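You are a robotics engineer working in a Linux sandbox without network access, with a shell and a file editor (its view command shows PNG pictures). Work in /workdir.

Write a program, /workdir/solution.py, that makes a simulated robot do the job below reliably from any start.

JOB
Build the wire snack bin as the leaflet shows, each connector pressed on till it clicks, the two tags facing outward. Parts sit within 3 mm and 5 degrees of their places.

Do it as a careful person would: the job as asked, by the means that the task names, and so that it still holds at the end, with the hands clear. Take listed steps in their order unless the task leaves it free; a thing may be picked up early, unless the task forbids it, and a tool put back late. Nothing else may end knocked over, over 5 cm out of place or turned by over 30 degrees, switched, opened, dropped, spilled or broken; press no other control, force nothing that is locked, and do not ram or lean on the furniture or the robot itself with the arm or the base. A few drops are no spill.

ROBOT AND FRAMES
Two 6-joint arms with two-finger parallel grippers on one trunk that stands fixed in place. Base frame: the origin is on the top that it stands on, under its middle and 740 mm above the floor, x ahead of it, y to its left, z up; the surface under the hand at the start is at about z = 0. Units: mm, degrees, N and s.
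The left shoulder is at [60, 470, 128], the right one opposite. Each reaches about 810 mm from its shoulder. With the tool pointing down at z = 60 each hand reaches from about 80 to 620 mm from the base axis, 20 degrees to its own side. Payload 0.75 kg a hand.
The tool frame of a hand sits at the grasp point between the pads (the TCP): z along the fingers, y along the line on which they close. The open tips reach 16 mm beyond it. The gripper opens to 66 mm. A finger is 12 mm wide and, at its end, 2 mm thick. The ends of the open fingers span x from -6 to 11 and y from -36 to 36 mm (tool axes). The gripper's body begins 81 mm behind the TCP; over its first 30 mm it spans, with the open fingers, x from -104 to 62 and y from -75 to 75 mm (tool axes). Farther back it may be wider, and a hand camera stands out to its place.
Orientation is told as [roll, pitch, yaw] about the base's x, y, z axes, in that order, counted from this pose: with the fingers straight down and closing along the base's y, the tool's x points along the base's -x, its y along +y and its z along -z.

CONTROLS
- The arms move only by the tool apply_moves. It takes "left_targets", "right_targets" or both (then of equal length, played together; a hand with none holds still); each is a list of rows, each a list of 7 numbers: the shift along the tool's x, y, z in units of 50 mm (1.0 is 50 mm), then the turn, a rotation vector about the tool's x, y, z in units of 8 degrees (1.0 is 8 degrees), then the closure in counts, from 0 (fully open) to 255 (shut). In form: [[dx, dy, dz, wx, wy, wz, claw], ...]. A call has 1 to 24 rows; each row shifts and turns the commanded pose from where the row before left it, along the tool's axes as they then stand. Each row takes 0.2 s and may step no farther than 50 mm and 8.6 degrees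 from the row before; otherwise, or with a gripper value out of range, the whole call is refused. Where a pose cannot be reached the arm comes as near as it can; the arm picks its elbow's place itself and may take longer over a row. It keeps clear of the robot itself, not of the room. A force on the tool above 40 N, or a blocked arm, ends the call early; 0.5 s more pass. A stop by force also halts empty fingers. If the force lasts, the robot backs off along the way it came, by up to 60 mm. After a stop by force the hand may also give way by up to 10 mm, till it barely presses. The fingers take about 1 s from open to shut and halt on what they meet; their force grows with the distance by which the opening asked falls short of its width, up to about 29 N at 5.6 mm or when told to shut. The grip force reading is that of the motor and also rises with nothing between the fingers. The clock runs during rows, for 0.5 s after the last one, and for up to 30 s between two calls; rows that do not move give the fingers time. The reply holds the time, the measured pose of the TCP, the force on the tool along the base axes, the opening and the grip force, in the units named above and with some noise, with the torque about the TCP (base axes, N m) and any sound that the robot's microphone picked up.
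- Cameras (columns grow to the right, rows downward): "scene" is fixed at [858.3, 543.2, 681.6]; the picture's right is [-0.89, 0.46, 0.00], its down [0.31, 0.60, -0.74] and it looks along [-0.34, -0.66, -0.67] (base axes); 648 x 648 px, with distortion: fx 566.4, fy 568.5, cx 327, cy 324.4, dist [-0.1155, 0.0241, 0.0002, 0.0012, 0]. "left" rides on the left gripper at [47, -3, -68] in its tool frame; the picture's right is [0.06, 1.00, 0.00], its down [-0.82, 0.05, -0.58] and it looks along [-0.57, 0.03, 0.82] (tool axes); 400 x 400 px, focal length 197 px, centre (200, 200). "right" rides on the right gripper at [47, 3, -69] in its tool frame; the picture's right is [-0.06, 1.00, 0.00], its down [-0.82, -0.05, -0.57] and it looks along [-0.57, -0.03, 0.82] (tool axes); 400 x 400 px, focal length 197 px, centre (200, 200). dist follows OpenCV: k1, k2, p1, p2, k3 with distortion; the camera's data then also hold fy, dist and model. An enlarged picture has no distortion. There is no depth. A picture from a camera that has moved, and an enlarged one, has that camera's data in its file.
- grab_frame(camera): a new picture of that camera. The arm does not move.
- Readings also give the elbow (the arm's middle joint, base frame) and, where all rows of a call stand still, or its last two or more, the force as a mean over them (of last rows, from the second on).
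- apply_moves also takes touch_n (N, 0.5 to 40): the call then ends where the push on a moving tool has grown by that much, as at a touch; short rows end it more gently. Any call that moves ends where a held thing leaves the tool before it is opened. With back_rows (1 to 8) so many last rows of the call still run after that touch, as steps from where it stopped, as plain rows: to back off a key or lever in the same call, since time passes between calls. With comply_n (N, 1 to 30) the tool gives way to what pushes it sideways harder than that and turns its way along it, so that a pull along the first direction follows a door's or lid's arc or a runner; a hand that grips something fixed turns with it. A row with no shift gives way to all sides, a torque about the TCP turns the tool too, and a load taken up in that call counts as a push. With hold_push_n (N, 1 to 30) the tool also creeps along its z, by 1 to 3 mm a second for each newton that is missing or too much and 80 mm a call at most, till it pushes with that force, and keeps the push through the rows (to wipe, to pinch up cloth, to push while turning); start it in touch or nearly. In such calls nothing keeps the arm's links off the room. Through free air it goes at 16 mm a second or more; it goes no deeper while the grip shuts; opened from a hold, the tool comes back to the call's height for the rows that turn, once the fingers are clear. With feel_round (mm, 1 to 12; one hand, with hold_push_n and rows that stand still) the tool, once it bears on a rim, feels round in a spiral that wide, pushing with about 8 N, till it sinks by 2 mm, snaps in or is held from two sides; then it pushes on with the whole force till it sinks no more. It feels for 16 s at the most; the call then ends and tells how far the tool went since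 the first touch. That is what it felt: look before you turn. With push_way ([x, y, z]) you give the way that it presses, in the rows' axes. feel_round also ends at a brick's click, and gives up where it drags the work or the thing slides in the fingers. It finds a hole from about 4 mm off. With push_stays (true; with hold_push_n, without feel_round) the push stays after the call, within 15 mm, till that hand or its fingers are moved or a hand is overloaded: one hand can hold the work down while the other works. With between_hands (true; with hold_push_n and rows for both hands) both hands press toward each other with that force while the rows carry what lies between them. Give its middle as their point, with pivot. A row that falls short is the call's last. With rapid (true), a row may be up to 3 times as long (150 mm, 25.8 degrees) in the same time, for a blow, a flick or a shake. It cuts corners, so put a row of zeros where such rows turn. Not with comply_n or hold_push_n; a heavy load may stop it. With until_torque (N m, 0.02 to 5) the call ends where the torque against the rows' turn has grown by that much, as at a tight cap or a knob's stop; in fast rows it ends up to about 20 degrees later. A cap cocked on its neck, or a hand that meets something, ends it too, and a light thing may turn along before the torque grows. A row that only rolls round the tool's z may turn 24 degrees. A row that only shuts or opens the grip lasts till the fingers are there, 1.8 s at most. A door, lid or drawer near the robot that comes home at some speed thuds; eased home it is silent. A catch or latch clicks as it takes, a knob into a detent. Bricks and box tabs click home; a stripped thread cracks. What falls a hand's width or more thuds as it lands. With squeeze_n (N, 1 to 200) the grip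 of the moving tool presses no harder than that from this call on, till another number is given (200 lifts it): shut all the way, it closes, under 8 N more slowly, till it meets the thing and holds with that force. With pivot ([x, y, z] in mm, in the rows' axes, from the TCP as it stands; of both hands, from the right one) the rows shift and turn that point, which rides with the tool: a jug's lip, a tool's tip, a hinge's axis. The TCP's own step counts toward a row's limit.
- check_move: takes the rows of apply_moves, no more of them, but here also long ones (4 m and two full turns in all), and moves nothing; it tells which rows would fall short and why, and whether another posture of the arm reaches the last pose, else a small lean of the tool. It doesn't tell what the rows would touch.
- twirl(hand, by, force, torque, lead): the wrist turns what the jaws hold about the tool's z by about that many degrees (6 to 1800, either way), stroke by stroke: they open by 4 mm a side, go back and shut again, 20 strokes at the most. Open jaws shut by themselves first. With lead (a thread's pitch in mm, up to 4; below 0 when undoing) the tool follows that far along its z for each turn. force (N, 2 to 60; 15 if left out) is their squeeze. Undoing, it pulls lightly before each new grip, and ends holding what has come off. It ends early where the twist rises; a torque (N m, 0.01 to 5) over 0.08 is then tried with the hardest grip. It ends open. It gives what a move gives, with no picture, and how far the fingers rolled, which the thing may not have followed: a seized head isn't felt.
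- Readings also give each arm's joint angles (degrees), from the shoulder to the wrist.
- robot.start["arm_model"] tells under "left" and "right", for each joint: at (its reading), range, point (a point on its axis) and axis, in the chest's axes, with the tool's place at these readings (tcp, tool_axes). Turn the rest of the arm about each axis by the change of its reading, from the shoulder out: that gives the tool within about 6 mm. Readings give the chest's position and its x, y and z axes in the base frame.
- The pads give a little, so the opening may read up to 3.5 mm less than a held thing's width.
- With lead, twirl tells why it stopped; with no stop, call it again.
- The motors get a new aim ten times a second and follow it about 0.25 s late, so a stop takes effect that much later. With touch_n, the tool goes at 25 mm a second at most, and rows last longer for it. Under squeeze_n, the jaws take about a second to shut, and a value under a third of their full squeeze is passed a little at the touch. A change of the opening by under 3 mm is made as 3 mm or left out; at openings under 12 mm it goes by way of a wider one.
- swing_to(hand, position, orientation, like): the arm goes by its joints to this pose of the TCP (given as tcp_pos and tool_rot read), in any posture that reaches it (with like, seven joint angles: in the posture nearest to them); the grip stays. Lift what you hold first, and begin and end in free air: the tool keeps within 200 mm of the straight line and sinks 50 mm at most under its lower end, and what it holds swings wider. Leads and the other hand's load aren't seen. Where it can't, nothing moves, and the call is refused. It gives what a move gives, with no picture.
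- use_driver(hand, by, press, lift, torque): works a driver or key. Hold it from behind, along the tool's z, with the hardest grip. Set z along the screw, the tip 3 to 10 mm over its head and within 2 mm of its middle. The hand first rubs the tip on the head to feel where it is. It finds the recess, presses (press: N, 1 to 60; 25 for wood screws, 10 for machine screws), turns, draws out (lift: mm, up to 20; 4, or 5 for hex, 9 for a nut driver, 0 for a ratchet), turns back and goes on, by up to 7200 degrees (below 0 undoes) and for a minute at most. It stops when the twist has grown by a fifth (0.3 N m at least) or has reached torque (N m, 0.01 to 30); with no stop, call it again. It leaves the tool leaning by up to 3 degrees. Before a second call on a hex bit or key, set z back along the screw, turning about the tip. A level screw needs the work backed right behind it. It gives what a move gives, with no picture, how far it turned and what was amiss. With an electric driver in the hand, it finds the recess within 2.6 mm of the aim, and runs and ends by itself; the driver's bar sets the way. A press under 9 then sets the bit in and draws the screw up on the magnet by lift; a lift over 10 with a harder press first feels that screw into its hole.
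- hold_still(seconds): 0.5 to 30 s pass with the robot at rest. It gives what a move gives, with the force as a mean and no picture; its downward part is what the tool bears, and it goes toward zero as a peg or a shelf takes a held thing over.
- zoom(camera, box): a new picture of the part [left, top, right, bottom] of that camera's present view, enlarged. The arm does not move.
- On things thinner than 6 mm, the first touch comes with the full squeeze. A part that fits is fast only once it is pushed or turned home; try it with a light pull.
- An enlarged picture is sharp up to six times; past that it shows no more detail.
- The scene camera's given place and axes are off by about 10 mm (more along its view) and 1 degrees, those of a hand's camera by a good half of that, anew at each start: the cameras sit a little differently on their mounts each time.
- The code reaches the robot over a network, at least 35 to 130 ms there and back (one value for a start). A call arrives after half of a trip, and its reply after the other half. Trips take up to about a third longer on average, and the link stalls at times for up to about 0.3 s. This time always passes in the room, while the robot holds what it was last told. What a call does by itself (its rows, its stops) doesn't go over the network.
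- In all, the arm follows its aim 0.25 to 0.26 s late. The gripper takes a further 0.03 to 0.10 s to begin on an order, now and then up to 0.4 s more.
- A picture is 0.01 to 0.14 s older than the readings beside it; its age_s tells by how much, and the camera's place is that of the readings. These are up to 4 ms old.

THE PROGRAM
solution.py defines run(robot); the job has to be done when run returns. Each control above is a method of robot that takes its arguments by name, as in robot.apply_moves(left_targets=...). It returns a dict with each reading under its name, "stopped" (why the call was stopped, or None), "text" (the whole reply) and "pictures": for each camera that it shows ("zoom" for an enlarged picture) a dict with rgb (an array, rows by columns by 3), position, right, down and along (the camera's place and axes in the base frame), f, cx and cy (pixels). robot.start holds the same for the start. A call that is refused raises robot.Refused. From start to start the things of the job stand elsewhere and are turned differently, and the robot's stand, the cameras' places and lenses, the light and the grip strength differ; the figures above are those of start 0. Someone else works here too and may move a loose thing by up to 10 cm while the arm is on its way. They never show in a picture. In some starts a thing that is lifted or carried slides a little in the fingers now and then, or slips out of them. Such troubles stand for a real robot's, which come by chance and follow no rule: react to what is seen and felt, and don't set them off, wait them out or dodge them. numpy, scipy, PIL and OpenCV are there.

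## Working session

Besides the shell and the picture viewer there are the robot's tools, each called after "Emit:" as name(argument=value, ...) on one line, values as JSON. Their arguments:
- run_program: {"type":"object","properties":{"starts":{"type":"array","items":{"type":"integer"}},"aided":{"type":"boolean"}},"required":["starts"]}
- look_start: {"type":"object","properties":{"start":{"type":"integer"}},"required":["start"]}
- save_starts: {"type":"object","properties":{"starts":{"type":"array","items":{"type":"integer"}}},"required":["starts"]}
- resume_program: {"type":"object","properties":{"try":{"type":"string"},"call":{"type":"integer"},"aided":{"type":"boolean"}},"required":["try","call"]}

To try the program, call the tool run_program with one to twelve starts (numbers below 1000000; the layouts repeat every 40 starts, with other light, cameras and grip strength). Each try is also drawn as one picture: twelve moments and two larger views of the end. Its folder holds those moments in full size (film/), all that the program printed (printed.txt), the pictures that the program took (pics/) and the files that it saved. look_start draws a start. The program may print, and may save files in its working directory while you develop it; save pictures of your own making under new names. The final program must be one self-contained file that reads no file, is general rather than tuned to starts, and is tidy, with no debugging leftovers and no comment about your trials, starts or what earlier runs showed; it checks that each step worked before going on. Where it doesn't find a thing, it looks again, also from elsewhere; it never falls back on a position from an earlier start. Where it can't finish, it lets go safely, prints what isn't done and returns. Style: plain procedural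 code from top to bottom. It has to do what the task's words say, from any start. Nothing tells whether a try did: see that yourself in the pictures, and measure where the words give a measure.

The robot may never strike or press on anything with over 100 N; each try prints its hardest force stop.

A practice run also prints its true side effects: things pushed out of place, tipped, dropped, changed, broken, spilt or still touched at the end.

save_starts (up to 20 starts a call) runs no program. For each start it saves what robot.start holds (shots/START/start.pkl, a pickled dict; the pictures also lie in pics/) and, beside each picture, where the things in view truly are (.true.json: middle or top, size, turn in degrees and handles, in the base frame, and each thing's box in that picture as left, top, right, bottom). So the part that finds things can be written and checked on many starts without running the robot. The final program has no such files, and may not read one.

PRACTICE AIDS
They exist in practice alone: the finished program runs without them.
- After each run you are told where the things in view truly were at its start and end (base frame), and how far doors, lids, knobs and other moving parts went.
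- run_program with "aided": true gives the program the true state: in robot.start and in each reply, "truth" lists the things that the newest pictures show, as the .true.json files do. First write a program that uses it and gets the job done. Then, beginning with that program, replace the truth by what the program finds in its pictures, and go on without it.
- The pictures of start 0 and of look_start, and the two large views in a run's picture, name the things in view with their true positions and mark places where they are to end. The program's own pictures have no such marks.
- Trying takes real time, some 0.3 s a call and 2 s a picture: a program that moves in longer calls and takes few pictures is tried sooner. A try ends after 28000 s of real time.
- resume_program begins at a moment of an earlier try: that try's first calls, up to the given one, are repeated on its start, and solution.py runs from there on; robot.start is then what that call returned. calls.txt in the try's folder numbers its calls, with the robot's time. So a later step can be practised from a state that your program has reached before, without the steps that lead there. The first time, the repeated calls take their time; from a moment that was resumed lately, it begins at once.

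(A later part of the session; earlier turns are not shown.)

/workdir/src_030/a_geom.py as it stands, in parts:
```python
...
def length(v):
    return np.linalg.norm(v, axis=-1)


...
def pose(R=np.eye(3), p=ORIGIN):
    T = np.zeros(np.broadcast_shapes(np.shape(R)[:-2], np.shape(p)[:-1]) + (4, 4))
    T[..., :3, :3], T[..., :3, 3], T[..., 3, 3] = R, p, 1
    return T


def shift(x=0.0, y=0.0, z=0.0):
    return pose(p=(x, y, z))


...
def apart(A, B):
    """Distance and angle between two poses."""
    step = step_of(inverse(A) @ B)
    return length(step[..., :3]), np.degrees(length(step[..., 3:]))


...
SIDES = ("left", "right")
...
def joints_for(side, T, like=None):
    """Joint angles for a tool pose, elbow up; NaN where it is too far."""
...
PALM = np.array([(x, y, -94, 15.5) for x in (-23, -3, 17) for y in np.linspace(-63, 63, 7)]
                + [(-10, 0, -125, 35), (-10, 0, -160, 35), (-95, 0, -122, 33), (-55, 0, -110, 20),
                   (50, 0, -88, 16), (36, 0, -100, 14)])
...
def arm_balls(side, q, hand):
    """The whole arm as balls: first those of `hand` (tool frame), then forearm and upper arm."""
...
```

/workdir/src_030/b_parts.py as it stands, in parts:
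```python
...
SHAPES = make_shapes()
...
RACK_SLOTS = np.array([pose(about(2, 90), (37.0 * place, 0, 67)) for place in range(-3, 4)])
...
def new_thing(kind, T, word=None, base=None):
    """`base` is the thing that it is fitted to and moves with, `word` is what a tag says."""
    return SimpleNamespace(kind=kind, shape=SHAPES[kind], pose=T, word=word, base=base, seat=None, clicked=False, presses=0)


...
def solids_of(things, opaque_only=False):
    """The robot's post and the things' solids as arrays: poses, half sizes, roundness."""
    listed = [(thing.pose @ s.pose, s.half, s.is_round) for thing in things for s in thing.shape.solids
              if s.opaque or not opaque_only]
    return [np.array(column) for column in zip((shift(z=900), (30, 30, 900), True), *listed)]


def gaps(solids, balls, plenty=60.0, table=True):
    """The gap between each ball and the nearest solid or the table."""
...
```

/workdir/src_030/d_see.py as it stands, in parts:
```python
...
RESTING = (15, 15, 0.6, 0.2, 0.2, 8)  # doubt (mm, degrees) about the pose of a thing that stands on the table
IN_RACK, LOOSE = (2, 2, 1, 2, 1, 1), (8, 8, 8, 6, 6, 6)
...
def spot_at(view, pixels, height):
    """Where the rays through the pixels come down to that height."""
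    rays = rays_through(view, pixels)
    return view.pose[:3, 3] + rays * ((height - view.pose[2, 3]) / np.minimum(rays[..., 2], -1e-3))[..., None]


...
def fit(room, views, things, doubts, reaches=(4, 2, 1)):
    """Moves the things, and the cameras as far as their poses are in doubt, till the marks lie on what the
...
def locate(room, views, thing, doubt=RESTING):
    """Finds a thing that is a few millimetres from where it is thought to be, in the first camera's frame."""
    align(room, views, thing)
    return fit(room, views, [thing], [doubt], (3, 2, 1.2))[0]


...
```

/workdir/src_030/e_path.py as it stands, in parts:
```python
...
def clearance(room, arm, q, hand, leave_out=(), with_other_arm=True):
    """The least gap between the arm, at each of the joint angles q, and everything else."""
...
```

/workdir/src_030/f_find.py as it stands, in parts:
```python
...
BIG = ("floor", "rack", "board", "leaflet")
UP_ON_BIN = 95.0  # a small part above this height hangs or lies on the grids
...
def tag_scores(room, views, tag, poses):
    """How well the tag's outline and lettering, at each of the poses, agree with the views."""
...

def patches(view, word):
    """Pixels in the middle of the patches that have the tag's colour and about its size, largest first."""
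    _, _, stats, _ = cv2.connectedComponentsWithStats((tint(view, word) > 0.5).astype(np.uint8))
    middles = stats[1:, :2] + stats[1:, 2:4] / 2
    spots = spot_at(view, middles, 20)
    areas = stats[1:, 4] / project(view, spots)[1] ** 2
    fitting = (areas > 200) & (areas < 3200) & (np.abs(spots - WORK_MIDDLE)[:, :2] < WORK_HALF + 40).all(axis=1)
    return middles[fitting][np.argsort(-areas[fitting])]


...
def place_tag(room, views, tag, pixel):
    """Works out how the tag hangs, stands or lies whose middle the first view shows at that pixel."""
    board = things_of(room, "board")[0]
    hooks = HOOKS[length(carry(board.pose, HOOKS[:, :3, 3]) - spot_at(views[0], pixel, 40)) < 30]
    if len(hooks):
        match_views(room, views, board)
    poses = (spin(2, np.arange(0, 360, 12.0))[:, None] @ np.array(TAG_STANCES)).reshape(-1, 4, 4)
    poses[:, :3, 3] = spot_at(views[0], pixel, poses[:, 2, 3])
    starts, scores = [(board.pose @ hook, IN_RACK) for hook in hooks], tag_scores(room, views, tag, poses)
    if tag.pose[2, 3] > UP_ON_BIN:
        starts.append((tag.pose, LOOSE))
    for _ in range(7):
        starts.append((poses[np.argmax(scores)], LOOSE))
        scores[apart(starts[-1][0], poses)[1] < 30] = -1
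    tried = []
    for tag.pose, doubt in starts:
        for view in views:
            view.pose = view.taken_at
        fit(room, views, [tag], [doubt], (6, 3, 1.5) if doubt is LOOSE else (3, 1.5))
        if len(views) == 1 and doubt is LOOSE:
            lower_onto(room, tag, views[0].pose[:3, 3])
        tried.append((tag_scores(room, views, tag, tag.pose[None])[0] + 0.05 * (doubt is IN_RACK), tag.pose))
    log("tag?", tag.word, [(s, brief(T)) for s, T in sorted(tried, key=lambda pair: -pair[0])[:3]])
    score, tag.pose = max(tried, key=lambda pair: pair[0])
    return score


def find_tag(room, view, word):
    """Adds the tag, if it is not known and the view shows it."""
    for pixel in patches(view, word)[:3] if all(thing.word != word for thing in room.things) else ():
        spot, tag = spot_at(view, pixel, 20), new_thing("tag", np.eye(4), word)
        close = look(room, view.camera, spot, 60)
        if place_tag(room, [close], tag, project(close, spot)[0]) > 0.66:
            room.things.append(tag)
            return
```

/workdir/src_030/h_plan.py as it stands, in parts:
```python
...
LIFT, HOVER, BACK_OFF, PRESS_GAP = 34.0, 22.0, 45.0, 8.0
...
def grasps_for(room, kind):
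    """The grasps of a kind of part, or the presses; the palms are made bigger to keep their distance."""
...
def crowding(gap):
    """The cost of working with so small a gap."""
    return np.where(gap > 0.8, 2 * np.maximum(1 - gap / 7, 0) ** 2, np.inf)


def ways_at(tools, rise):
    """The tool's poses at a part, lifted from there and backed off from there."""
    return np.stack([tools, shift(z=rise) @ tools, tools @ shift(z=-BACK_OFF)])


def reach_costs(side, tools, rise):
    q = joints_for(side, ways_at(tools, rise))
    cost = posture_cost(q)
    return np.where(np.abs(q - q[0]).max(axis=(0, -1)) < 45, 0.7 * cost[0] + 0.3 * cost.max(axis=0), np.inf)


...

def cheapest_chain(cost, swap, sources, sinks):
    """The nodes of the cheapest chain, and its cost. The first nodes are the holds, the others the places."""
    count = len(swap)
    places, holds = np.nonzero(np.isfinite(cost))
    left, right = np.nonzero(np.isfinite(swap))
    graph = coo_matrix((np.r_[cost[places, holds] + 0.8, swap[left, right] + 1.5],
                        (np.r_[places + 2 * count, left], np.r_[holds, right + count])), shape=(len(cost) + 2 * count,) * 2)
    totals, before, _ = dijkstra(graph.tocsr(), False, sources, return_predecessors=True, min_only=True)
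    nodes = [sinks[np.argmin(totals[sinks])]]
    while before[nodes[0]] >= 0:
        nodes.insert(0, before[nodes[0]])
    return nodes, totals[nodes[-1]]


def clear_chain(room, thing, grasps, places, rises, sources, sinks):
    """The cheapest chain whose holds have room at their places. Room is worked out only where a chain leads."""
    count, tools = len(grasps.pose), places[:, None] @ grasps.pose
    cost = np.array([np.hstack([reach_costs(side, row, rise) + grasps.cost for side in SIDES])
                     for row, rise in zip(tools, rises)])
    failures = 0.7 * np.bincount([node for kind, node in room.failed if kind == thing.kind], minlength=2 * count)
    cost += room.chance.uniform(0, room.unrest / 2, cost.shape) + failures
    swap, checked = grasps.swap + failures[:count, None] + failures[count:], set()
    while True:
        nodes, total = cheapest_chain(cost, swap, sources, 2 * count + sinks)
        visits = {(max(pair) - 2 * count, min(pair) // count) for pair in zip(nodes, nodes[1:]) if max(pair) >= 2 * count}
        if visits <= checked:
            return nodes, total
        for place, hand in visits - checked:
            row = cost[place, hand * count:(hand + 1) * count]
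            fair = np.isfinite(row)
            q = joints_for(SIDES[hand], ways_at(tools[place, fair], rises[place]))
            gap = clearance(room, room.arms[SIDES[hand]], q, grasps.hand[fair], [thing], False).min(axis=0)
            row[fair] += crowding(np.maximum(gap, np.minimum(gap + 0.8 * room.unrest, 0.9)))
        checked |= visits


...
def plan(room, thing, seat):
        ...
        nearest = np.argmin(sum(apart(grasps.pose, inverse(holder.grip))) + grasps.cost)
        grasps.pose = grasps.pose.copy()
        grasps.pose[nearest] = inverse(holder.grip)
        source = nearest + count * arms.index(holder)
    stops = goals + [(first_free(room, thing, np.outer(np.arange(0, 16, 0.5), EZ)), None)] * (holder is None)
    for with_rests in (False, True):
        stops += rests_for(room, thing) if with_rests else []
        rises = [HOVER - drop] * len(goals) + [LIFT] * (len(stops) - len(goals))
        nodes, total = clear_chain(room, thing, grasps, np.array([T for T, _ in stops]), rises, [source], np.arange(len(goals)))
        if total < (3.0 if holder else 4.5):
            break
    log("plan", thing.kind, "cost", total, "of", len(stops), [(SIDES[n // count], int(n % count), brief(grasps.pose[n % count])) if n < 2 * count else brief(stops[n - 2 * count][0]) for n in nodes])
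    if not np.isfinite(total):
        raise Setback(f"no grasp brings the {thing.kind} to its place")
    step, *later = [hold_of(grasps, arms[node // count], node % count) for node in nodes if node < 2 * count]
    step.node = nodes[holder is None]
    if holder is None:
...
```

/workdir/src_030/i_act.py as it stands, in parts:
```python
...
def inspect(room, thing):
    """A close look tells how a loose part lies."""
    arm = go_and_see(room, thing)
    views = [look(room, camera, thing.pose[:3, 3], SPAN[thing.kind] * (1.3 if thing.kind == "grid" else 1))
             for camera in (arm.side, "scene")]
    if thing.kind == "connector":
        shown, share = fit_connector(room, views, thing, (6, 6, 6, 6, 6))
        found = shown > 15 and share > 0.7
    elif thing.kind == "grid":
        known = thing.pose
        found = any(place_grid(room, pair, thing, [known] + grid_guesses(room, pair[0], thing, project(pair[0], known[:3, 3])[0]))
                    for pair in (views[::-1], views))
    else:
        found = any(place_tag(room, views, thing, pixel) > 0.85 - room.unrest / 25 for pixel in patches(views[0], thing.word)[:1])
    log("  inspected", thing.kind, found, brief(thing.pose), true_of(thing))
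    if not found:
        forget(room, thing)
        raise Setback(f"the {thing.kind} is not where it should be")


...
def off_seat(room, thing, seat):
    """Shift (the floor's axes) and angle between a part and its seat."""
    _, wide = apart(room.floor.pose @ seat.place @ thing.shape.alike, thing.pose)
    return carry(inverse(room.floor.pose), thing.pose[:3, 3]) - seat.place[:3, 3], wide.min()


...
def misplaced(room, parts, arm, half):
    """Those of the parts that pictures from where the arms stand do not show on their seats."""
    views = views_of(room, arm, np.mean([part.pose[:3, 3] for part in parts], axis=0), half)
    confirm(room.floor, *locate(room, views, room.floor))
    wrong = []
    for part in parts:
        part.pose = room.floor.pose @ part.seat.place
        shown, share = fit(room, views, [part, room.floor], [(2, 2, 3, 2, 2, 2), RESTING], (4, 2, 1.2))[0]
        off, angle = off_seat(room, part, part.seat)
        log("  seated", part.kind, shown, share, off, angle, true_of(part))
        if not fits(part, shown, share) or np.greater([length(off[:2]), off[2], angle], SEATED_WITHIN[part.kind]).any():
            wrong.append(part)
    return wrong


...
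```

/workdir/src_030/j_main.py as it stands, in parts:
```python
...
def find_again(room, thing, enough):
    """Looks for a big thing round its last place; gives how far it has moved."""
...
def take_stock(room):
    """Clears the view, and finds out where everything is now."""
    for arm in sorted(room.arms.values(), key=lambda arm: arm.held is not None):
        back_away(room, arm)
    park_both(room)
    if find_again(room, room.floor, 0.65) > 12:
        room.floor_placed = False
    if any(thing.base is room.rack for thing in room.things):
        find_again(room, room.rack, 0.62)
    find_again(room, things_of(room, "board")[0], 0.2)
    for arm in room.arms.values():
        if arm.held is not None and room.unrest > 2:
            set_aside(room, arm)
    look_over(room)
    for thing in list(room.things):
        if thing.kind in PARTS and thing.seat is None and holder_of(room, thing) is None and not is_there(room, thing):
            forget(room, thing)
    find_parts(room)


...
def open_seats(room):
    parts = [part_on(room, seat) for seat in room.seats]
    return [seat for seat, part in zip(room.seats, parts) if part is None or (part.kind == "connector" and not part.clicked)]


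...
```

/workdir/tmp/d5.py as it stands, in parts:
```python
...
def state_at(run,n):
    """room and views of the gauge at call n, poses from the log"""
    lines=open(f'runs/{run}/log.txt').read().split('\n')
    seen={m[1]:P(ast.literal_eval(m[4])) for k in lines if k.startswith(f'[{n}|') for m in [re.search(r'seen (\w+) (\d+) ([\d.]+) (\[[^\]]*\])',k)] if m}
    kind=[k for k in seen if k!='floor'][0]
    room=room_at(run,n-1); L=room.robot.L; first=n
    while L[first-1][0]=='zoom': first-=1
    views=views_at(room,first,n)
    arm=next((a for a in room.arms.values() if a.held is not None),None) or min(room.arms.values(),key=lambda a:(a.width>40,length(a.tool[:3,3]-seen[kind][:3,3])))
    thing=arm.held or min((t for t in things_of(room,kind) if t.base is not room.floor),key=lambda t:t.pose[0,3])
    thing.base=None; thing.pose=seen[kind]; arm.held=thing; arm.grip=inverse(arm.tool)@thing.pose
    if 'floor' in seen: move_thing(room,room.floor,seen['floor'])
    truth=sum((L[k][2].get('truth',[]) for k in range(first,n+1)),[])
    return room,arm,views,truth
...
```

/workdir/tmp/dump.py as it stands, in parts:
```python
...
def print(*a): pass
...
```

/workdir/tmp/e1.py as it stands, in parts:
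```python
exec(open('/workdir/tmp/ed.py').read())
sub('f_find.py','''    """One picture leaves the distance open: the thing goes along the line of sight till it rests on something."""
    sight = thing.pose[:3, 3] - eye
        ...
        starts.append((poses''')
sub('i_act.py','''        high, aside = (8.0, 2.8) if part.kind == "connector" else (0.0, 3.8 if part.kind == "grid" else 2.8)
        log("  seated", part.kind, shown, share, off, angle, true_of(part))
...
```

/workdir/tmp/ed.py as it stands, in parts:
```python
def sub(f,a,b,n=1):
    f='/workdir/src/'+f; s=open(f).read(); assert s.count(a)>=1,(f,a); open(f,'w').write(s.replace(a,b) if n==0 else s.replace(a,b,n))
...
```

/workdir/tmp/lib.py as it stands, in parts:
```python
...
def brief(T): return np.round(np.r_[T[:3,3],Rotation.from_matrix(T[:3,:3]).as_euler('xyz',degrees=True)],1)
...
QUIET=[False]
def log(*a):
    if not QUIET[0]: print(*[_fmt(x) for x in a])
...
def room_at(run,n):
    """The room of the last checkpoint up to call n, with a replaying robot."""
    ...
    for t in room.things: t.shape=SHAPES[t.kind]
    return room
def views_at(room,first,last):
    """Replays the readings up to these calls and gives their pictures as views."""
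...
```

```bash
cd /workdir; cat > tmp/t17.py <<'E'
exec(open('tmp/lib.py').read())
room=room_at('030_start43',358); room.unrest=0
print(brief(room.floor.pose))
seat=open_seats(room)[0]; g=grasps_for(room,'grid')
goals=room.floor.pose@seat.place@SHAPES['grid'].alike
for side in SIDES:
  for n in range(len(g.pose)):
    for T in goals[:1]:
        c=reach_costs(side,(T@g.pose[n])[None],HOVER)[0]
        if np.isfinite(c):
            out=[]
            for s in (0,3,6,9):
                tools=(T@g.pose[n]@shift(z=s))[None]
                q=joints_for(side,ways_at(tools,HOVER)); cc=reach_costs(side,tools,HOVER)[0]
                out.append((round(cc,1), np.round(clearance(room,room.arms[side],q,g.hand[[n]],[],False).min(),1) if np.isfinite(cc) else None))
            print(side,n,brief(g.pose[n]),round(g.cost[n],1),out)
E
python3 tmp/t17.py
```

```text
[ 522.9  142.5   -0.7    0.     0.2 -179.2]
left 82 [-22.4 -15.2  56.   90.    0.  180. ] 1.4 [(np.float64(1.0), np.float64(-36.4)), (np.float64(1.0), np.float64(-39.4)), (np.float64(1.0), np.float64(-42.4)), (np.float64(1.0), np.float64(-45.4))]
left 83 [-22.4 -15.2  56.  -90.    0.    0. ] 1.4 [(np.float64(1.2), np.float64(-36.4)), (np.float64(1.2), np.float64(-39.4)), (np.float64(1.2), np.float64(-42.4)), (np.float64(1.2), np.float64(-45.4))]
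left 86 [ -17.4  -16.3   56.    90.     0.  -163. ] 1.5 [(np.float64(0.3), np.float64(-57.5)), (np.float64(0.3), np.float64(-57.1)), (np.float64(0.3), np.float64(-56.7)), (np.float64(0.4), np.float64(-56.3))]
left 87 [-17.4 -16.3  56.  -90.   -0.   17. ] 1.5 [(np.float64(0.6), np.float64(-57.5)), (np.float64(0.6), np.float64(-57.1)), (np.float64(0.7), np.float64(-56.7)), (np.float64(0.7), np.float64(-56.3))]
left 102 [  0.  -15.2  56.   90.    0.  180. ] 1.2 [(np.float64(0.8), np.float64(-37.3)), (np.float64(0.8), np.float64(-39.4)), (np.float64(0.8), np.float64(-42.4)), (np.float64(0.8), np.float64(-45.4))]
left 103 [  0.  -15.2  56.  -90.    0.    0. ] 1.2 [(np.float64(1.0), np.float64(-37.3)), (np.float64(1.0), np.float64(-39.4)), (np.float64(1.0), np.float64(-42.4)), (np.float64(1.0), np.float64(-45.4))]
left 106 [   5.   -16.3   56.    90.     0.  -163. ] 1.3 [(np.float64(0.4), np.float64(-65.3)), (np.float64(0.4), np.float64(-64.9)), (np.float64(0.4), np.float64(-64.5)), (np.float64(0.4), np.float64(-64.1))]
left 107 [  5.  -16.3  56.  -90.   -0.   17. ] 1.3 [(np.float64(0.8), np.float64(-65.3)), (np.float64(0.8), np.float64(-64.9)), (np.float64(0.8), np.float64(-64.5)), (np.float64(0.9), np.float64(-64.1))]
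left 122 [ 22.4 -15.2  56.   90.    0.  180. ] 1.4 [(np.float64(0.7), np.float64(-45.1)), (np.float64(0.7), np.float64(-45.0)), (np.float64(0.7), np.float64(-45.3)), (np.float64(0.7), np.float64(-45.7))]
left 123 [ 22.4 -15.2  56.  -90.    0.    0. ] 1.4 [(np.float64(0.9), np.float64(-45.1)), (np.float64(0.9), np.float64(-45.0)), (np.float64(0.9), np.float64(-45.3)), (np.float64(0.9), np.float64(-45.7))]
left 126 [  27.4  -16.3   56.    90.     0.  -163. ] 1.5 [(np.float64(0.8), np.float64(-73.0)), (np.float64(0.9), np.float64(-72.6)), (np.float64(1.0), np.float64(-72.2)), (np.float64(1.1), np.float64(-71.8))]
left 127 [ 27.4 -16.3  56.  -90.   -0.   17. ] 1.5 [(np.float64(1.3), np.float64(-73.0)), (np.float64(1.5), np.float64(-72.6)), (np.float64(1.6), np.float64(-72.2)), (np.float64(1.7), np.float64(-71.8))]
left 206 [ 56.  -15.7  33.  180.  -56.   90. ] 1.8 [(np.float64(0.7), np.float64(-47.6)), (np.float64(0.9), np.float64(-47.9)), (np.float64(1.0), np.float64(-48.1)), (np.float64(1.2), np.float64(-48.4))]
left 207 [  56.   -15.7   33.  -180.    56.   -90. ] 1.8 [(np.float64(0.6), np.float64(-47.6)), (np.float64(0.8), np.float64(-47.9)), (np.float64(0.9), np.float64(-48.1)), (np.float64(1.1), np.float64(-48.4))]
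left 210 [ 56.  -16.3  27.4 180.  -73.   90. ] 1.5 [(np.float64(0.2), np.float64(-53.0)), (np.float64(0.3), np.float64(-53.1)), (np.float64(0.3), np.float64(-53.2)), (np.float64(0.3), np.float64(-53.2))]
left 211 [  56.   -16.3   27.4 -180.    73.   -90. ] 1.5 [(np.float64(0.3), np.float64(-53.0)), (np.float64(0.4), np.float64(-53.1)), (np.float64(0.4), np.float64(-53.2)), (np.float64(0.4), np.float64(-53.2))]
left 214 [ 56.  -15.2  22.4 -90.  -90.    0. ] 1.4 [(np.float64(0.9), np.float64(-64.1)), (np.float64(0.9), np.float64(-63.9)), (np.float64(0.9), np.float64(-63.7)), (np.float64(1.0), np.float64(-63.5))]
left 215 [ 56.  -15.2  22.4 -90.   90.    0. ] 1.4 [(np.float64(1.1), np.float64(-64.1)), (np.float64(1.1), np.float64(-63.9)), (np.float64(1.1), np.float64(-63.7)), (np.float64(1.2), np.float64(-63.5))]
left 226 [ 56.  -15.7  10.6 180.  -56.   90. ] 1.7 [(np.float64(0.6), np.float64(-49.5)), (np.float64(0.7), np.float64(-49.7)), (np.float64(0.8), np.float64(-49.9)), (np.float64(1.0), np.float64(-50.1))]
left 227 [  56.   -15.7   10.6 -180.    56.   -90. ] 1.7 [(np.float64(0.5), np.float64(-49.5)), (np.float64(0.6), np.float64(-49.7)), (np.float64(0.7), np.float64(-49.9)), (np.float64(0.9), np.float64(-50.1))]
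left 230 [ 56.  -16.3   5.  180.  -73.   90. ] 1.3 [(np.float64(0.3), np.float64(-55.7)), (np.float64(0.3), np.float64(-55.7)), (np.float64(0.4), np.float64(-55.8)), (np.float64(0.4), np.float64(-55.8))]
left 231 [  56.   -16.3    5.  -180.    73.   -90. ] 1.3 [(np.float64(0.4), np.float64(-55.7)), (np.float64(0.5), np.float64(-55.7)), (np.float64(0.5), np.float64(-55.8)), (np.float64(0.5), np.float64(-55.8))]
left 234 [ 56.  -15.2   0.  -90.  -90.    0. ] 1.2 [(np.float64(1.1), np.float64(-70.9)), (np.float64(1.1), np.float64(-70.9)), (np.float64(1.2), np.float64(-70.9)), (np.float64(1.2), np.float64(-70.9))]
left 235 [ 56.  -15.2   0.  -90.   90.    0. ] 1.2 [(np.float64(1.3), np.float64(-67.7)), (np.float64(1.4), np.float64(-67.5)), (np.float64(1.4), np.float64(-67.2)), (np.float64(1.4), np.float64(-66.9))]
left 246 [ 56.  -15.7 -11.8 180.  -56.   90. ] 1.8 [(np.float64(0.5), np.float64(-51.5)), (np.float64(0.6), np.float64(-51.7)), (np.float64(0.7), np.float64(-51.8)), (np.float64(0.9), np.float64(-52.0))]
left 247 [  56.   -15.7  -11.8 -180.    56.   -90. ] 1.8 [(np.float64(0.5), np.float64(-51.5)), (np.float64(0.6), np.float64(-51.7)), (np.float64(0.7), np.float64(-51.8)), (np.float64(0.8), np.float64(-52.0))]
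left 250 [ 56.  -16.3 -17.4 180.  -73.   90. ] 1.5 [(np.float64(0.4), np.float64(-58.5)), (np.float64(0.5), np.float64(-58.5)), (np.float64(0.5), np.float64(-58.5)), (np.float64(0.5), np.float64(-58.5))]
left 251 [  56.   -16.3  -17.4 -180.    73.   -90. ] 1.5 [(np.float64(0.6), np.float64(-58.5)), (np.float64(0.6), np.float64(-58.5)), (np.float64(0.6), np.float64(-58.5)), (np.float64(0.6), np.float64(-58.5))]
left 254 [ 56.  -15.2 -22.4 -90.  -90.    0. ] 1.4 [(np.float64(1.4), np.float64(-93.3)), (np.float64(1.4), np.float64(-93.3)), (np.float64(1.4), np.float64(-93.3)), (np.float64(1.5), np.float64(-93.3))]
left 255 [ 56.  -15.2 -22.4 -90.   90.    0. ] 1.4 [(np.float64(1.6), np.float64(-71.1)), (np.float64(1.6), np.float64(-70.7)), (np.float64(1.7), np.float64(-70.4)), (np.float64(1.7), np.float64(-70.1))]
left 346 [ 22.4 -15.2 -56.  -90.    0.    0. ] 1.4 [(np.float64(1.9), np.float64(-77.3)), (np.float64(1.9), np.float64(-77.3)), (np.float64(2.0), np.float64(-77.3)), (np.float64(2.0), np.float64(-77.3))]
left 347 [ 22.4 -15.2 -56.   90.    0.  180. ] 1.4 [(np.float64(1.7), np.float64(-77.3)), (np.float64(1.7), np.float64(-77.3)), (np.float64(1.8), np.float64(-77.3)), (np.float64(1.8), np.float64(-77.3))]
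left 366 [  0.  -15.2 -56.  -90.    0.    0. ] 1.2 [(np.float64(1.8), np.float64(-77.3)), (np.float64(1.9), np.float64(-77.3)), (np.float64(1.9), np.float64(-77.3)), (np.float64(1.9), np.float64(-77.3))]
left 367 [  0.  -15.2 -56.   90.    0.  180. ] 1.2 [(np.float64(1.7), np.float64(-77.3)), (np.float64(1.7), np.float64(-77.3)), (np.float64(1.7), np.float64(-77.3)), (np.float64(1.8), np.float64(-77.3))]
left 426 [-48.6   0.   -8.  180.   60.  180. ] 0.2 [(np.float64(9.1), np.float64(8.6)), (np.float64(inf), None), (np.float64(inf), None), (np.float64(inf), None)]
left 427 [-48.6   0.   -8.  180.  -60.    0. ] 0.2 [(np.float64(9.1), np.float64(-17.6)), (np.float64(inf), None), (np.float64(inf), None), (np.float64(inf), None)]
left 444 [-48.6   0.   14.4 180.   60.  180. ] 0.2 [(np.float64(10.0), np.float64(28.3)), (np.float64(10.3), np.float64(26.2)), (np.float64(inf), None), (np.float64(inf), None)]
left 445 [-48.6   0.   14.4 180.  -60.    0. ] 0.2 [(np.float64(10.0), np.float64(4.8)), (np.float64(10.3), np.float64(3.4)), (np.float64(inf), None), (np.float64(inf), None)]
left 460 [-49.3   0.   35.3 180.   75.  180. ] 0.3 [(np.float64(7.0), np.float64(22.5)), (np.float64(7.2), np.float64(21.0)), (np.float64(7.5), np.float64(19.7)), (np.float64(7.7), np.float64(18.5))]
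left 461 [-49.3   0.   35.3 180.  -75.    0. ] 0.3 [(np.float64(7.0), np.float64(-13.1)), (np.float64(7.2), np.float64(-13.9)), (np.float64(7.4), np.float64(-14.6)), (np.float64(7.7), np.float64(-15.4))]
left 482 [ -56.   -16.3  -17.4 -180.    73.   -90. ] 1.5 [(np.float64(0.9), np.float64(-45.9)), (np.float64(0.9), np.float64(-43.2)), (np.float64(0.9), np.float64(-40.4)), (np.float64(0.9), np.float64(-37.5))]
left 483 [-56.  -16.3 -17.4 180.  -73.   90. ] 1.5 [(np.float64(0.6), np.float64(-48.5)), (np.float64(0.6), np.float64(-49.3)), (np.float64(0.6), np.float64(-50.2)), (np.float64(0.6), np.float64(-51.1))]
left 486 [-56.  -15.7 -11.8 180.   56.  -90. ] 1.8 [(np.float64(0.6), np.float64(-8.7)), (np.float64(0.6), np.float64(-9.3)), (np.float64(0.6), np.float64(-9.7)), (np.float64(0.6), np.float64(-10.0))]
left 487 [-56.  -15.7 -11.8 180.  -56.   90. ] 1.8 [(np.float64(0.5), np.float64(-8.7)), (np.float64(0.5), np.float64(-9.3)), (np.float64(0.5), np.float64(-9.7)), (np.float64(0.6), np.float64(-12.5))]
left 502 [ -56.   -16.3    5.  -180.    73.   -90. ] 1.3 [(np.float64(0.8), np.float64(-25.0)), (np.float64(0.8), np.float64(-25.9)), (np.float64(0.8), np.float64(-26.4)), (np.float64(0.8), np.float64(-26.4))]
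left 503 [-56.  -16.3   5.  180.  -73.   90. ] 1.3 [(np.float64(0.5), np.float64(-29.2)), (np.float64(0.5), np.float64(-30.1)), (np.float64(0.5), np.float64(-30.9)), (np.float64(0.5), np.float64(-31.8))]
left 506 [-56.  -15.7  10.6 180.   56.  -90. ] 1.7 [(np.float64(0.5), np.float64(-3.9)), (np.float64(0.5), np.float64(-4.7)), (np.float64(0.5), np.float64(-5.4)), (np.float64(0.5), np.float64(-6.1))]
left 507 [-56.  -15.7  10.6 180.  -56.   90. ] 1.7 [(np.float64(0.5), np.float64(-3.9)), (np.float64(0.5), np.float64(-4.7)), (np.float64(0.5), np.float64(-5.4)), (np.float64(0.5), np.float64(-6.1))]
left 522 [ -56.   -16.3   27.4 -180.    73.   -90. ] 1.5 [(np.float64(0.7), np.float64(-9.0)), (np.float64(0.7), np.float64(-9.7)), (np.float64(0.7), np.float64(-10.3)), (np.float64(0.7), np.float64(-10.8))]
left 523 [-56.  -16.3  27.4 180.  -73.   90. ] 1.5 [(np.float64(0.5), np.float64(-14.1)), (np.float64(0.5), np.float64(-16.8)), (np.float64(0.5), np.float64(-19.5)), (np.float64(0.5), np.float64(-22.0))]
left 526 [-56.  -15.7  33.  180.   56.  -90. ] 1.8 [(np.float64(0.4), np.float64(1.4)), (np.float64(0.4), np.float64(0.3)), (np.float64(0.4), np.float64(-0.6)), (np.float64(0.5), np.float64(-1.5))]
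left 527 [-56.  -15.7  33.  180.  -56.   90. ] 1.8 [(np.float64(0.5), np.float64(1.4)), (np.float64(0.5), np.float64(0.3)), (np.float64(0.5), np.float64(-0.6)), (np.float64(0.5), np.float64(-1.5))]
```

```bash
cd /workdir; ls runs/029_start48 runs/029_start48/film | head -40 | tr '\n' ' '; python3 -c "
from PIL import Image
im=Image.open('runs/029_start48/film.png'); print(im.size)"; cat runs/029_start48/printed.txt | tail -5
```

```text
runs/029_start48: calls.txt film film.png log.pkl log.txt pics printed.txt room_0012.pkl room_0067.pkl room_0181.pkl room_0260.pkl room_0308.pkl room_0382.pkl room_0481.pkl room_0569.pkl room_0663.pkl room_0788.pkl room_0871.pkl room_0946.pkl room_1009.pkl room_1080.pkl room_1158.pkl room_1234.pkl room_1299.pkl solution.py  runs/029_start48/film: 00_0s.png 01_42s.png 02_106s.png 03_169s.png 04_265s.png 05_412s.png 06_567s.png 07_865s.png 08_1013s.png 09_1183s.png 10_1455s.png 11_1672s.png (1280, 1000)
```

View /workdir/runs/029_start48/film.png

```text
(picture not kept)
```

```bash
cd /workdir; sed -n 183,219p src/a_geom.py; cat > tmp/t17.py <<'E'
exec(open('tmp/lib.py').read())
room=room_at('030_start43',358); room.unrest=0
seat=open_seats(room)[0]; g=grasps_for(room,'grid')
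T=room.floor.pose@seat.place
print(brief(T))
for s in (0,8):
    tools=(T@g.pose[526]@shift(z=s))[None]
    q=joints_for('left',ways_at(tools,HOVER)); b=arm_balls('left',q,g.hand[[526]]); G=gaps(solids_of(room.things),b)
    print(G.shape,len(PALM))
    for k in range(3):
        i=np.argsort(G[k,0])[:3]; print(s,k,i,G[k,0,i],b[k,0,i[0]])
print([ (t.kind,brief(t.pose)) for t in room.things if t.kind in BIG])
E
python3 tmp/t17.py
```

```text
def finger_balls():
    """One finger as balls (x, y, z, radius), y counted from its pad."""
    balls = []
    for z in (14.5, 11, 7, 2, -4, -11, -19, -28, -39, -52, -67):
        back = 16 - z
        inner, outer = 0.096 * back, np.interp(back, (0, 46, 71), (2, 21, 26))
        radius = max((outer - inner) / 2, 1.4)
        low, high = -min(6 + 0.38 * back, 34) + radius, min(6 + 0.31 * back, 29) - radius
        count = math.ceil((high - low) / max(4.5, 1.3 * radius)) + 1
        balls += [(x, inner + radius, z, radius) for x in np.linspace(low, high, count)]
    return np.array(balls)


FINGER = finger_balls()
PALM = np.array([(x, y, -94, 15.5) for x in (-23, -3, 17) for y in np.linspace(-63, 63, 7)]
                + [(-10, 0, -125, 35), (-10, 0, -160, 35), (-95, 0, -122, 33), (-55, 0, -110, 20),
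                   (50, 0, -88, 16), (36, 0, -100, 14)])


def hand_balls(opening):
    finger = FINGER + [0, opening / 2, 0, 0]
    return np.vstack([finger, finger * [1, -1, 1, 1], PALM])


def moved_balls(T, balls):
    centres = carry(T, balls[..., :3])
    return np.concatenate([centres, np.broadcast_to(balls[..., 3:], centres.shape[:-1] + (1,))], axis=-1)


def arm_balls(side, q, hand):
    """The whole arm as balls: first those of `hand` (tool frame), then forearm and upper arm."""
    T, points, _ = chain(side, q)
    shoulder, elbow, wrist = points[..., 1:2, :], points[..., 2:3, :], points[..., 3:4, :]
    shares = np.linspace(0, 1, 7, endpoint=False)[:, None]
    links = np.concatenate([wrist + shares * (elbow - wrist), elbow + shares * (shoulder - elbow)], axis=-2)
    radii = np.broadcast_to(np.minimum(44 + 3 * np.arange(14.0), 60)[:, None], links.shape[:-1] + (1,))
    return np.concatenate([moved_balls(T, hand), np.concatenate([links, radii], axis=-1)], axis=-2)
[647.6 144.3  62.8   0.2  -0.  -89.2]
(3, 1, 137) 27
0 0 [132 131 133] [ 1.4  9.9 13.4] [190.3 382.5 280.3  60. ]
0 1 [132 131 133] [ 6.5 15.4 16.5] [186.1 385.3 285.3  60. ]
0 2 [132 133 131] [20.8 24.4 30.6] [169.2 389.  299.3  60. ]
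(3, 1, 137) 27
8 0 [132 131 133] [-1.2  7.2 12.1] [193.9 381.5 276.4  60. ]
8 1 [132 131 133] [ 3.5 12.2 14.9] [189.9 384.2 281.6  60. ]
8 2 [132 133 131] [17.  22.1 26.5] [173.  387.7 296.2  60. ]
[('floor', array([ 522.9,  142.5,   -0.7,    0. ,    0.2, -179.2])), ('rack', array([ 550.7, -161.9,   -1.4,    0.1,   -0.1,   11.2])), ('leaflet', array([344.2, 108.6,   2. ,  -0.2,  -1.2,  -2.3])), ('board', array([528.3, 365.6,   2.3,   0.6,  -1. ,   0.4]))]
```

```bash
cd /workdir; cat > /tmp/e.py <<'E'
exec(open('tmp/ed.py').read())
sub('h_plan.py', '''            row[fair] += crowding(np.maximum(gap, np.minimum(gap + 0.8 * room.unrest, 0.9)))''',
'''            leeway = 0.8 * room.unrest + 2.2 * (hand * count + np.flatnonzero(fair) == source)
            row[fair] += crowding(np.maximum(gap, np.minimum(gap + leeway, 0.9)))''')
sub('h_plan.py', '''def clear_chain(room, thing, grasps, places, rises, sources, sinks):
    """The cheapest chain whose holds have room at their places. Room is worked out only where a chain leads."""''',
'''def clear_chain(room, thing, grasps, places, rises, source, sinks):
    """The cheapest chain whose holds have room at their places. Room is worked out only where a chain leads;
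    a hold that is taken already may do with a little less."""''')
sub('h_plan.py', 'cheapest_chain(cost, swap, sources, 2 * count + sinks)', 'cheapest_chain(cost, swap, source, 2 * count + sinks)')
sub('h_plan.py', 'def cheapest_chain(cost, swap, sources, sinks):', 'def cheapest_chain(cost, swap, source, sinks):')
sub('h_plan.py', 'totals, before, _ = dijkstra(graph.tocsr(), False, sources, return_predecessors=True, min_only=True)', 'totals, before = dijkstra(graph.tocsr(), False, source, return_predecessors=True)')
sub('h_plan.py', 'rises, [source], np.arange', 'rises, source, np.arange')
# A
sub('f_find.py', '''def patches(view, word):''', '''def patches(view, word, height):''')
sub('f_find.py', 'spots = spot_at(view, middles, 20)', 'spots = spot_at(view, middles, height)')
sub('f_find.py', 'for pixel in patches(view, word)[:3]', 'for pixel in patches(view, word, 20)[:3]')
sub('f_find.py', '''    if tag.pose[2, 3] > UP_ON_BIN:
        starts.append((tag.pose, LOOSE))
''', '''    for T in [room.floor.pose @ seat.place for seat in room.seats if seat.word == tag.word]:
        if length(T[:3, 3] - spot_at(views[0], pixel, T[2, 3])) < 30:
            starts.append((slid_along(room, views, tag, T), LOOSE))
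''')
sub('f_find.py', '''def patches(''', '''def slid_along(room, views, tag, T):
    """Where along the wire the views show a tag that hangs near T."""
    poses = T @ shift(x=np.arange(-16.0, 17))
    return poses[np.argmax(tag_scores(room, views, tag, poses))]


def patches(''')
sub('i_act.py', '''        found = any(place_tag(room, views, thing, pixel) > 0.85 - room.unrest / 25 for pixel in patches(views[0], thing.word)[:1])''',
'''        pixels = patches(views[0], thing.word, thing.pose[2, 3])
        found = len(pixels) and place_tag(room, views, thing, pixels[0]) > 0.85 - room.unrest / 25''')
sub('i_act.py', '''        part.pose = room.floor.pose @ part.seat.place
        shown, share = fit(room, views, [part, room.floor], [(2,''', '''        part.pose = room.floor.pose @ part.seat.place
        if part.kind == "tag":
            part.pose = slid_along(room, views, part, part.pose)
        shown, share = fit(room, views, [part, room.floor], [(2,''')
# B
sub('j_main.py', '''    if any(thing.base is room.rack for thing in room.things):
        find_again(room, room.rack, 0.62)
''', '''    racked = [thing for thing in room.things if thing.base is room.rack]
    for grid in racked:
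        grid.pose = min(room.rack.pose @ RACK_SLOTS, key=lambda slot: apart(slot, grid.pose)[0])
    if racked:
        find_again(room, room.rack, 0.62)
''')
E
python3 /tmp/e.py; sed -n 1,60p src/a_geom.py
```

```text
"""Builds the wire snack bin: seven grids into the floor, six connectors on top, two tags on the front.

Lengths are in mm, angles in degrees, poses are 4 x 4 matrices in the base frame.
"""
import itertools
import math
from types import SimpleNamespace

import cv2
import numpy as np
from scipy.optimize import least_squares
from scipy.sparse import coo_matrix
from scipy.sparse.csgraph import dijkstra
from scipy.spatial.distance import cdist
from scipy.spatial.transform import Rotation

# ------------------------------------------------------------------ poses

EX, EY, EZ = np.eye(3)
ORIGIN = np.zeros(3)
TOOL_DOWN = np.diag([-1.0, 1.0, -1.0])
TO_RADIANS = np.array([1, 1, 1, math.pi / 180, math.pi / 180, math.pi / 180])


def length(v):
    return np.linalg.norm(v, axis=-1)


def unit(v):
    v = np.asarray(v, float)
    return v / np.maximum(length(v), 1e-9)[..., None]


def about(axis, degrees):
    """Rotation about axis 0, 1 or 2; several angles give several matrices."""
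    angle = np.radians(degrees)
    R = np.zeros(np.shape(angle) + (3, 3))
    i, j = (axis + 1) % 3, (axis + 2) % 3
    R[..., axis, axis] = 1
    R[..., i, i] = R[..., j, j] = np.cos(angle)
    R[..., j, i] = np.sin(angle)
    R[..., i, j] = -R[..., j, i]
    return R


def turn(vector):
    """Rotation matrix of a rotation vector in radians."""
    return cv2.Rodrigues(np.array(vector, float))[0]


def turn_vector(R):
    return Rotation.from_matrix(R).as_rotvec()


def pose(R=np.eye(3), p=ORIGIN):
    T = np.zeros(np.broadcast_shapes(np.shape(R)[:-2], np.shape(p)[:-1]) + (4, 4))
    T[..., :3, :3], T[..., :3, 3], T[..., 3, 3] = R, p, 1
    return T
```

```bash
cd /workdir; cat > tmp/t18.py <<'E'
exec(open('tmp/lib.py').read())
import ast,re
QUIET[0]=True
for run in sys.argv[1:]:
    lines=[l for l in open(f'runs/{run}/log.txt') if 'seated tag' in l]
    seen=set()
    for l in lines:
        n=int(l[1:l.index('|')])
        if n in seen: continue
        seen.add(n)
        room=room_at(run,n-1); L=room.robot.L
        first=n
        while L[first-1][0]=='zoom' and n-first<2 and L[first-1][1]['camera'] not in [L[k][1]['camera'] for k in range(first,n+1)]: first-=1
        if first<=room.robot.at: continue
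        views=views_at(room,first,n)
        truth=[t for k in range(first,n+1) for t in L[k][2].get('truth',[])]
        fl=[t for t in truth if 'floor' in t['name']]
        locate(room,views,room.floor)
        out=[]
        for seat in room.seats:
            if seat.kind!='tag': continue
            tt=[t for t in truth if seat.word in t['name'] and t['centre'][2]>100]
            if not tt or not fl: continue
            a=math.radians(fl[0]['yaw']); d=tt[0]['centre']-fl[0]['centre']; tx=abs(d[0]*math.cos(a)+d[1]*math.sin(a))-62.5
            room.things=[t for t in room.things if t.word!=seat.word]
            part=new_thing('tag',room.floor.pose@seat.place,seat.word,room.floor); part.seat=seat; room.things.append(part)
            res=[]
            for coarse in (0,1):
                part.pose=room.floor.pose@seat.place
                if coarse: part.pose=slid_along(room,views,part,part.pose); c=off_seat(room,part,seat)[0][0]
                shown,share=fit(room,views,[part,room.floor],[(2,2,3,2,2,2),RESTING],(4,2,1.2))[0]
                off,ang=off_seat(room,part,seat); res.append(f'{off[0]*np.sign(seat.place[0,3]):5.1f} {off[1]:4.1f} ({shown},{share:.2f})')
            out.append(f'{seat.word} true {tx:5.1f} | old {res[0]} | coarse {c*np.sign(seat.place[0,3]):3.0f} new {res[1]}')
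        for o in out: print(run[4:],n,len(views),o)
E
timeout 550 python3 tmp/t18.py 029_start{40,45,48,50,46,56} 030_start{43,51,85,41,90}
```

```text
Traceback (most recent call last):
  File "/workdir/tmp/t18.py", line 24, in <module>
    a=math.radians(fl[0]['yaw']); d=tt[0]['centre']-fl[0]['centre']; tx=abs(d[0]*math.cos(a)+d[1]*math.sin(a))-62.5
                                    ~~~~~~~~~~~~~~~^~~~~~~~~~~~~~~~
TypeError: unsupported operand type(s) for -: 'list' and 'list'
```

```bash
cd /workdir; sed -i "s/d=tt\[0\]\['centre'\]-fl\[0\]\['centre'\]/d=np.subtract(tt[0]['centre'],fl[0]['centre'])/" tmp/t18.py; timeout 570 python3 tmp/t18.py 029_start{40,45,48,50,46,56} 030_start{43,51,85,41,90}
```

```text
Traceback (most recent call last):
AttributeError: 'tuple' object has no attribute 'shape'

During handling of the above exception, another exception occurred:

Traceback (most recent call last):
  File "/workdir/tmp/t18.py", line 30, in <module>
    if coarse: part.pose=slid_along(room,views,part,part.pose); c=off_seat(room,part,seat)[0][0]
                         ~~~~~~~~~~^^^^^^^^^^^^^^^^^^^^^^^^^^^
  File "/workdir/src/f_find.py", line 235, in slid_along
    poses = T @ shift(x=np.arange(-16.0, 17))
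                ~~~~~^^^^^^^^^^^^^^^^^^^^^^^^
  File "/workdir/src/a_geom.py", line 62, in shift
    return pose(p=(x, y, z))
  File "/workdir/src/a_geom.py", line 56, in pose
    T = np.zeros(np.broadcast_shapes(np.shape(R)[:-2], np.shape(p)[:-1]) + (4, 4))
                                                       ~~~~~~~~^^^
ValueError: setting an array element with a sequence. The requested array has an inhomogeneous shape after 1 dimensions. The detected shape was (3,) + inhomogeneous part.
```

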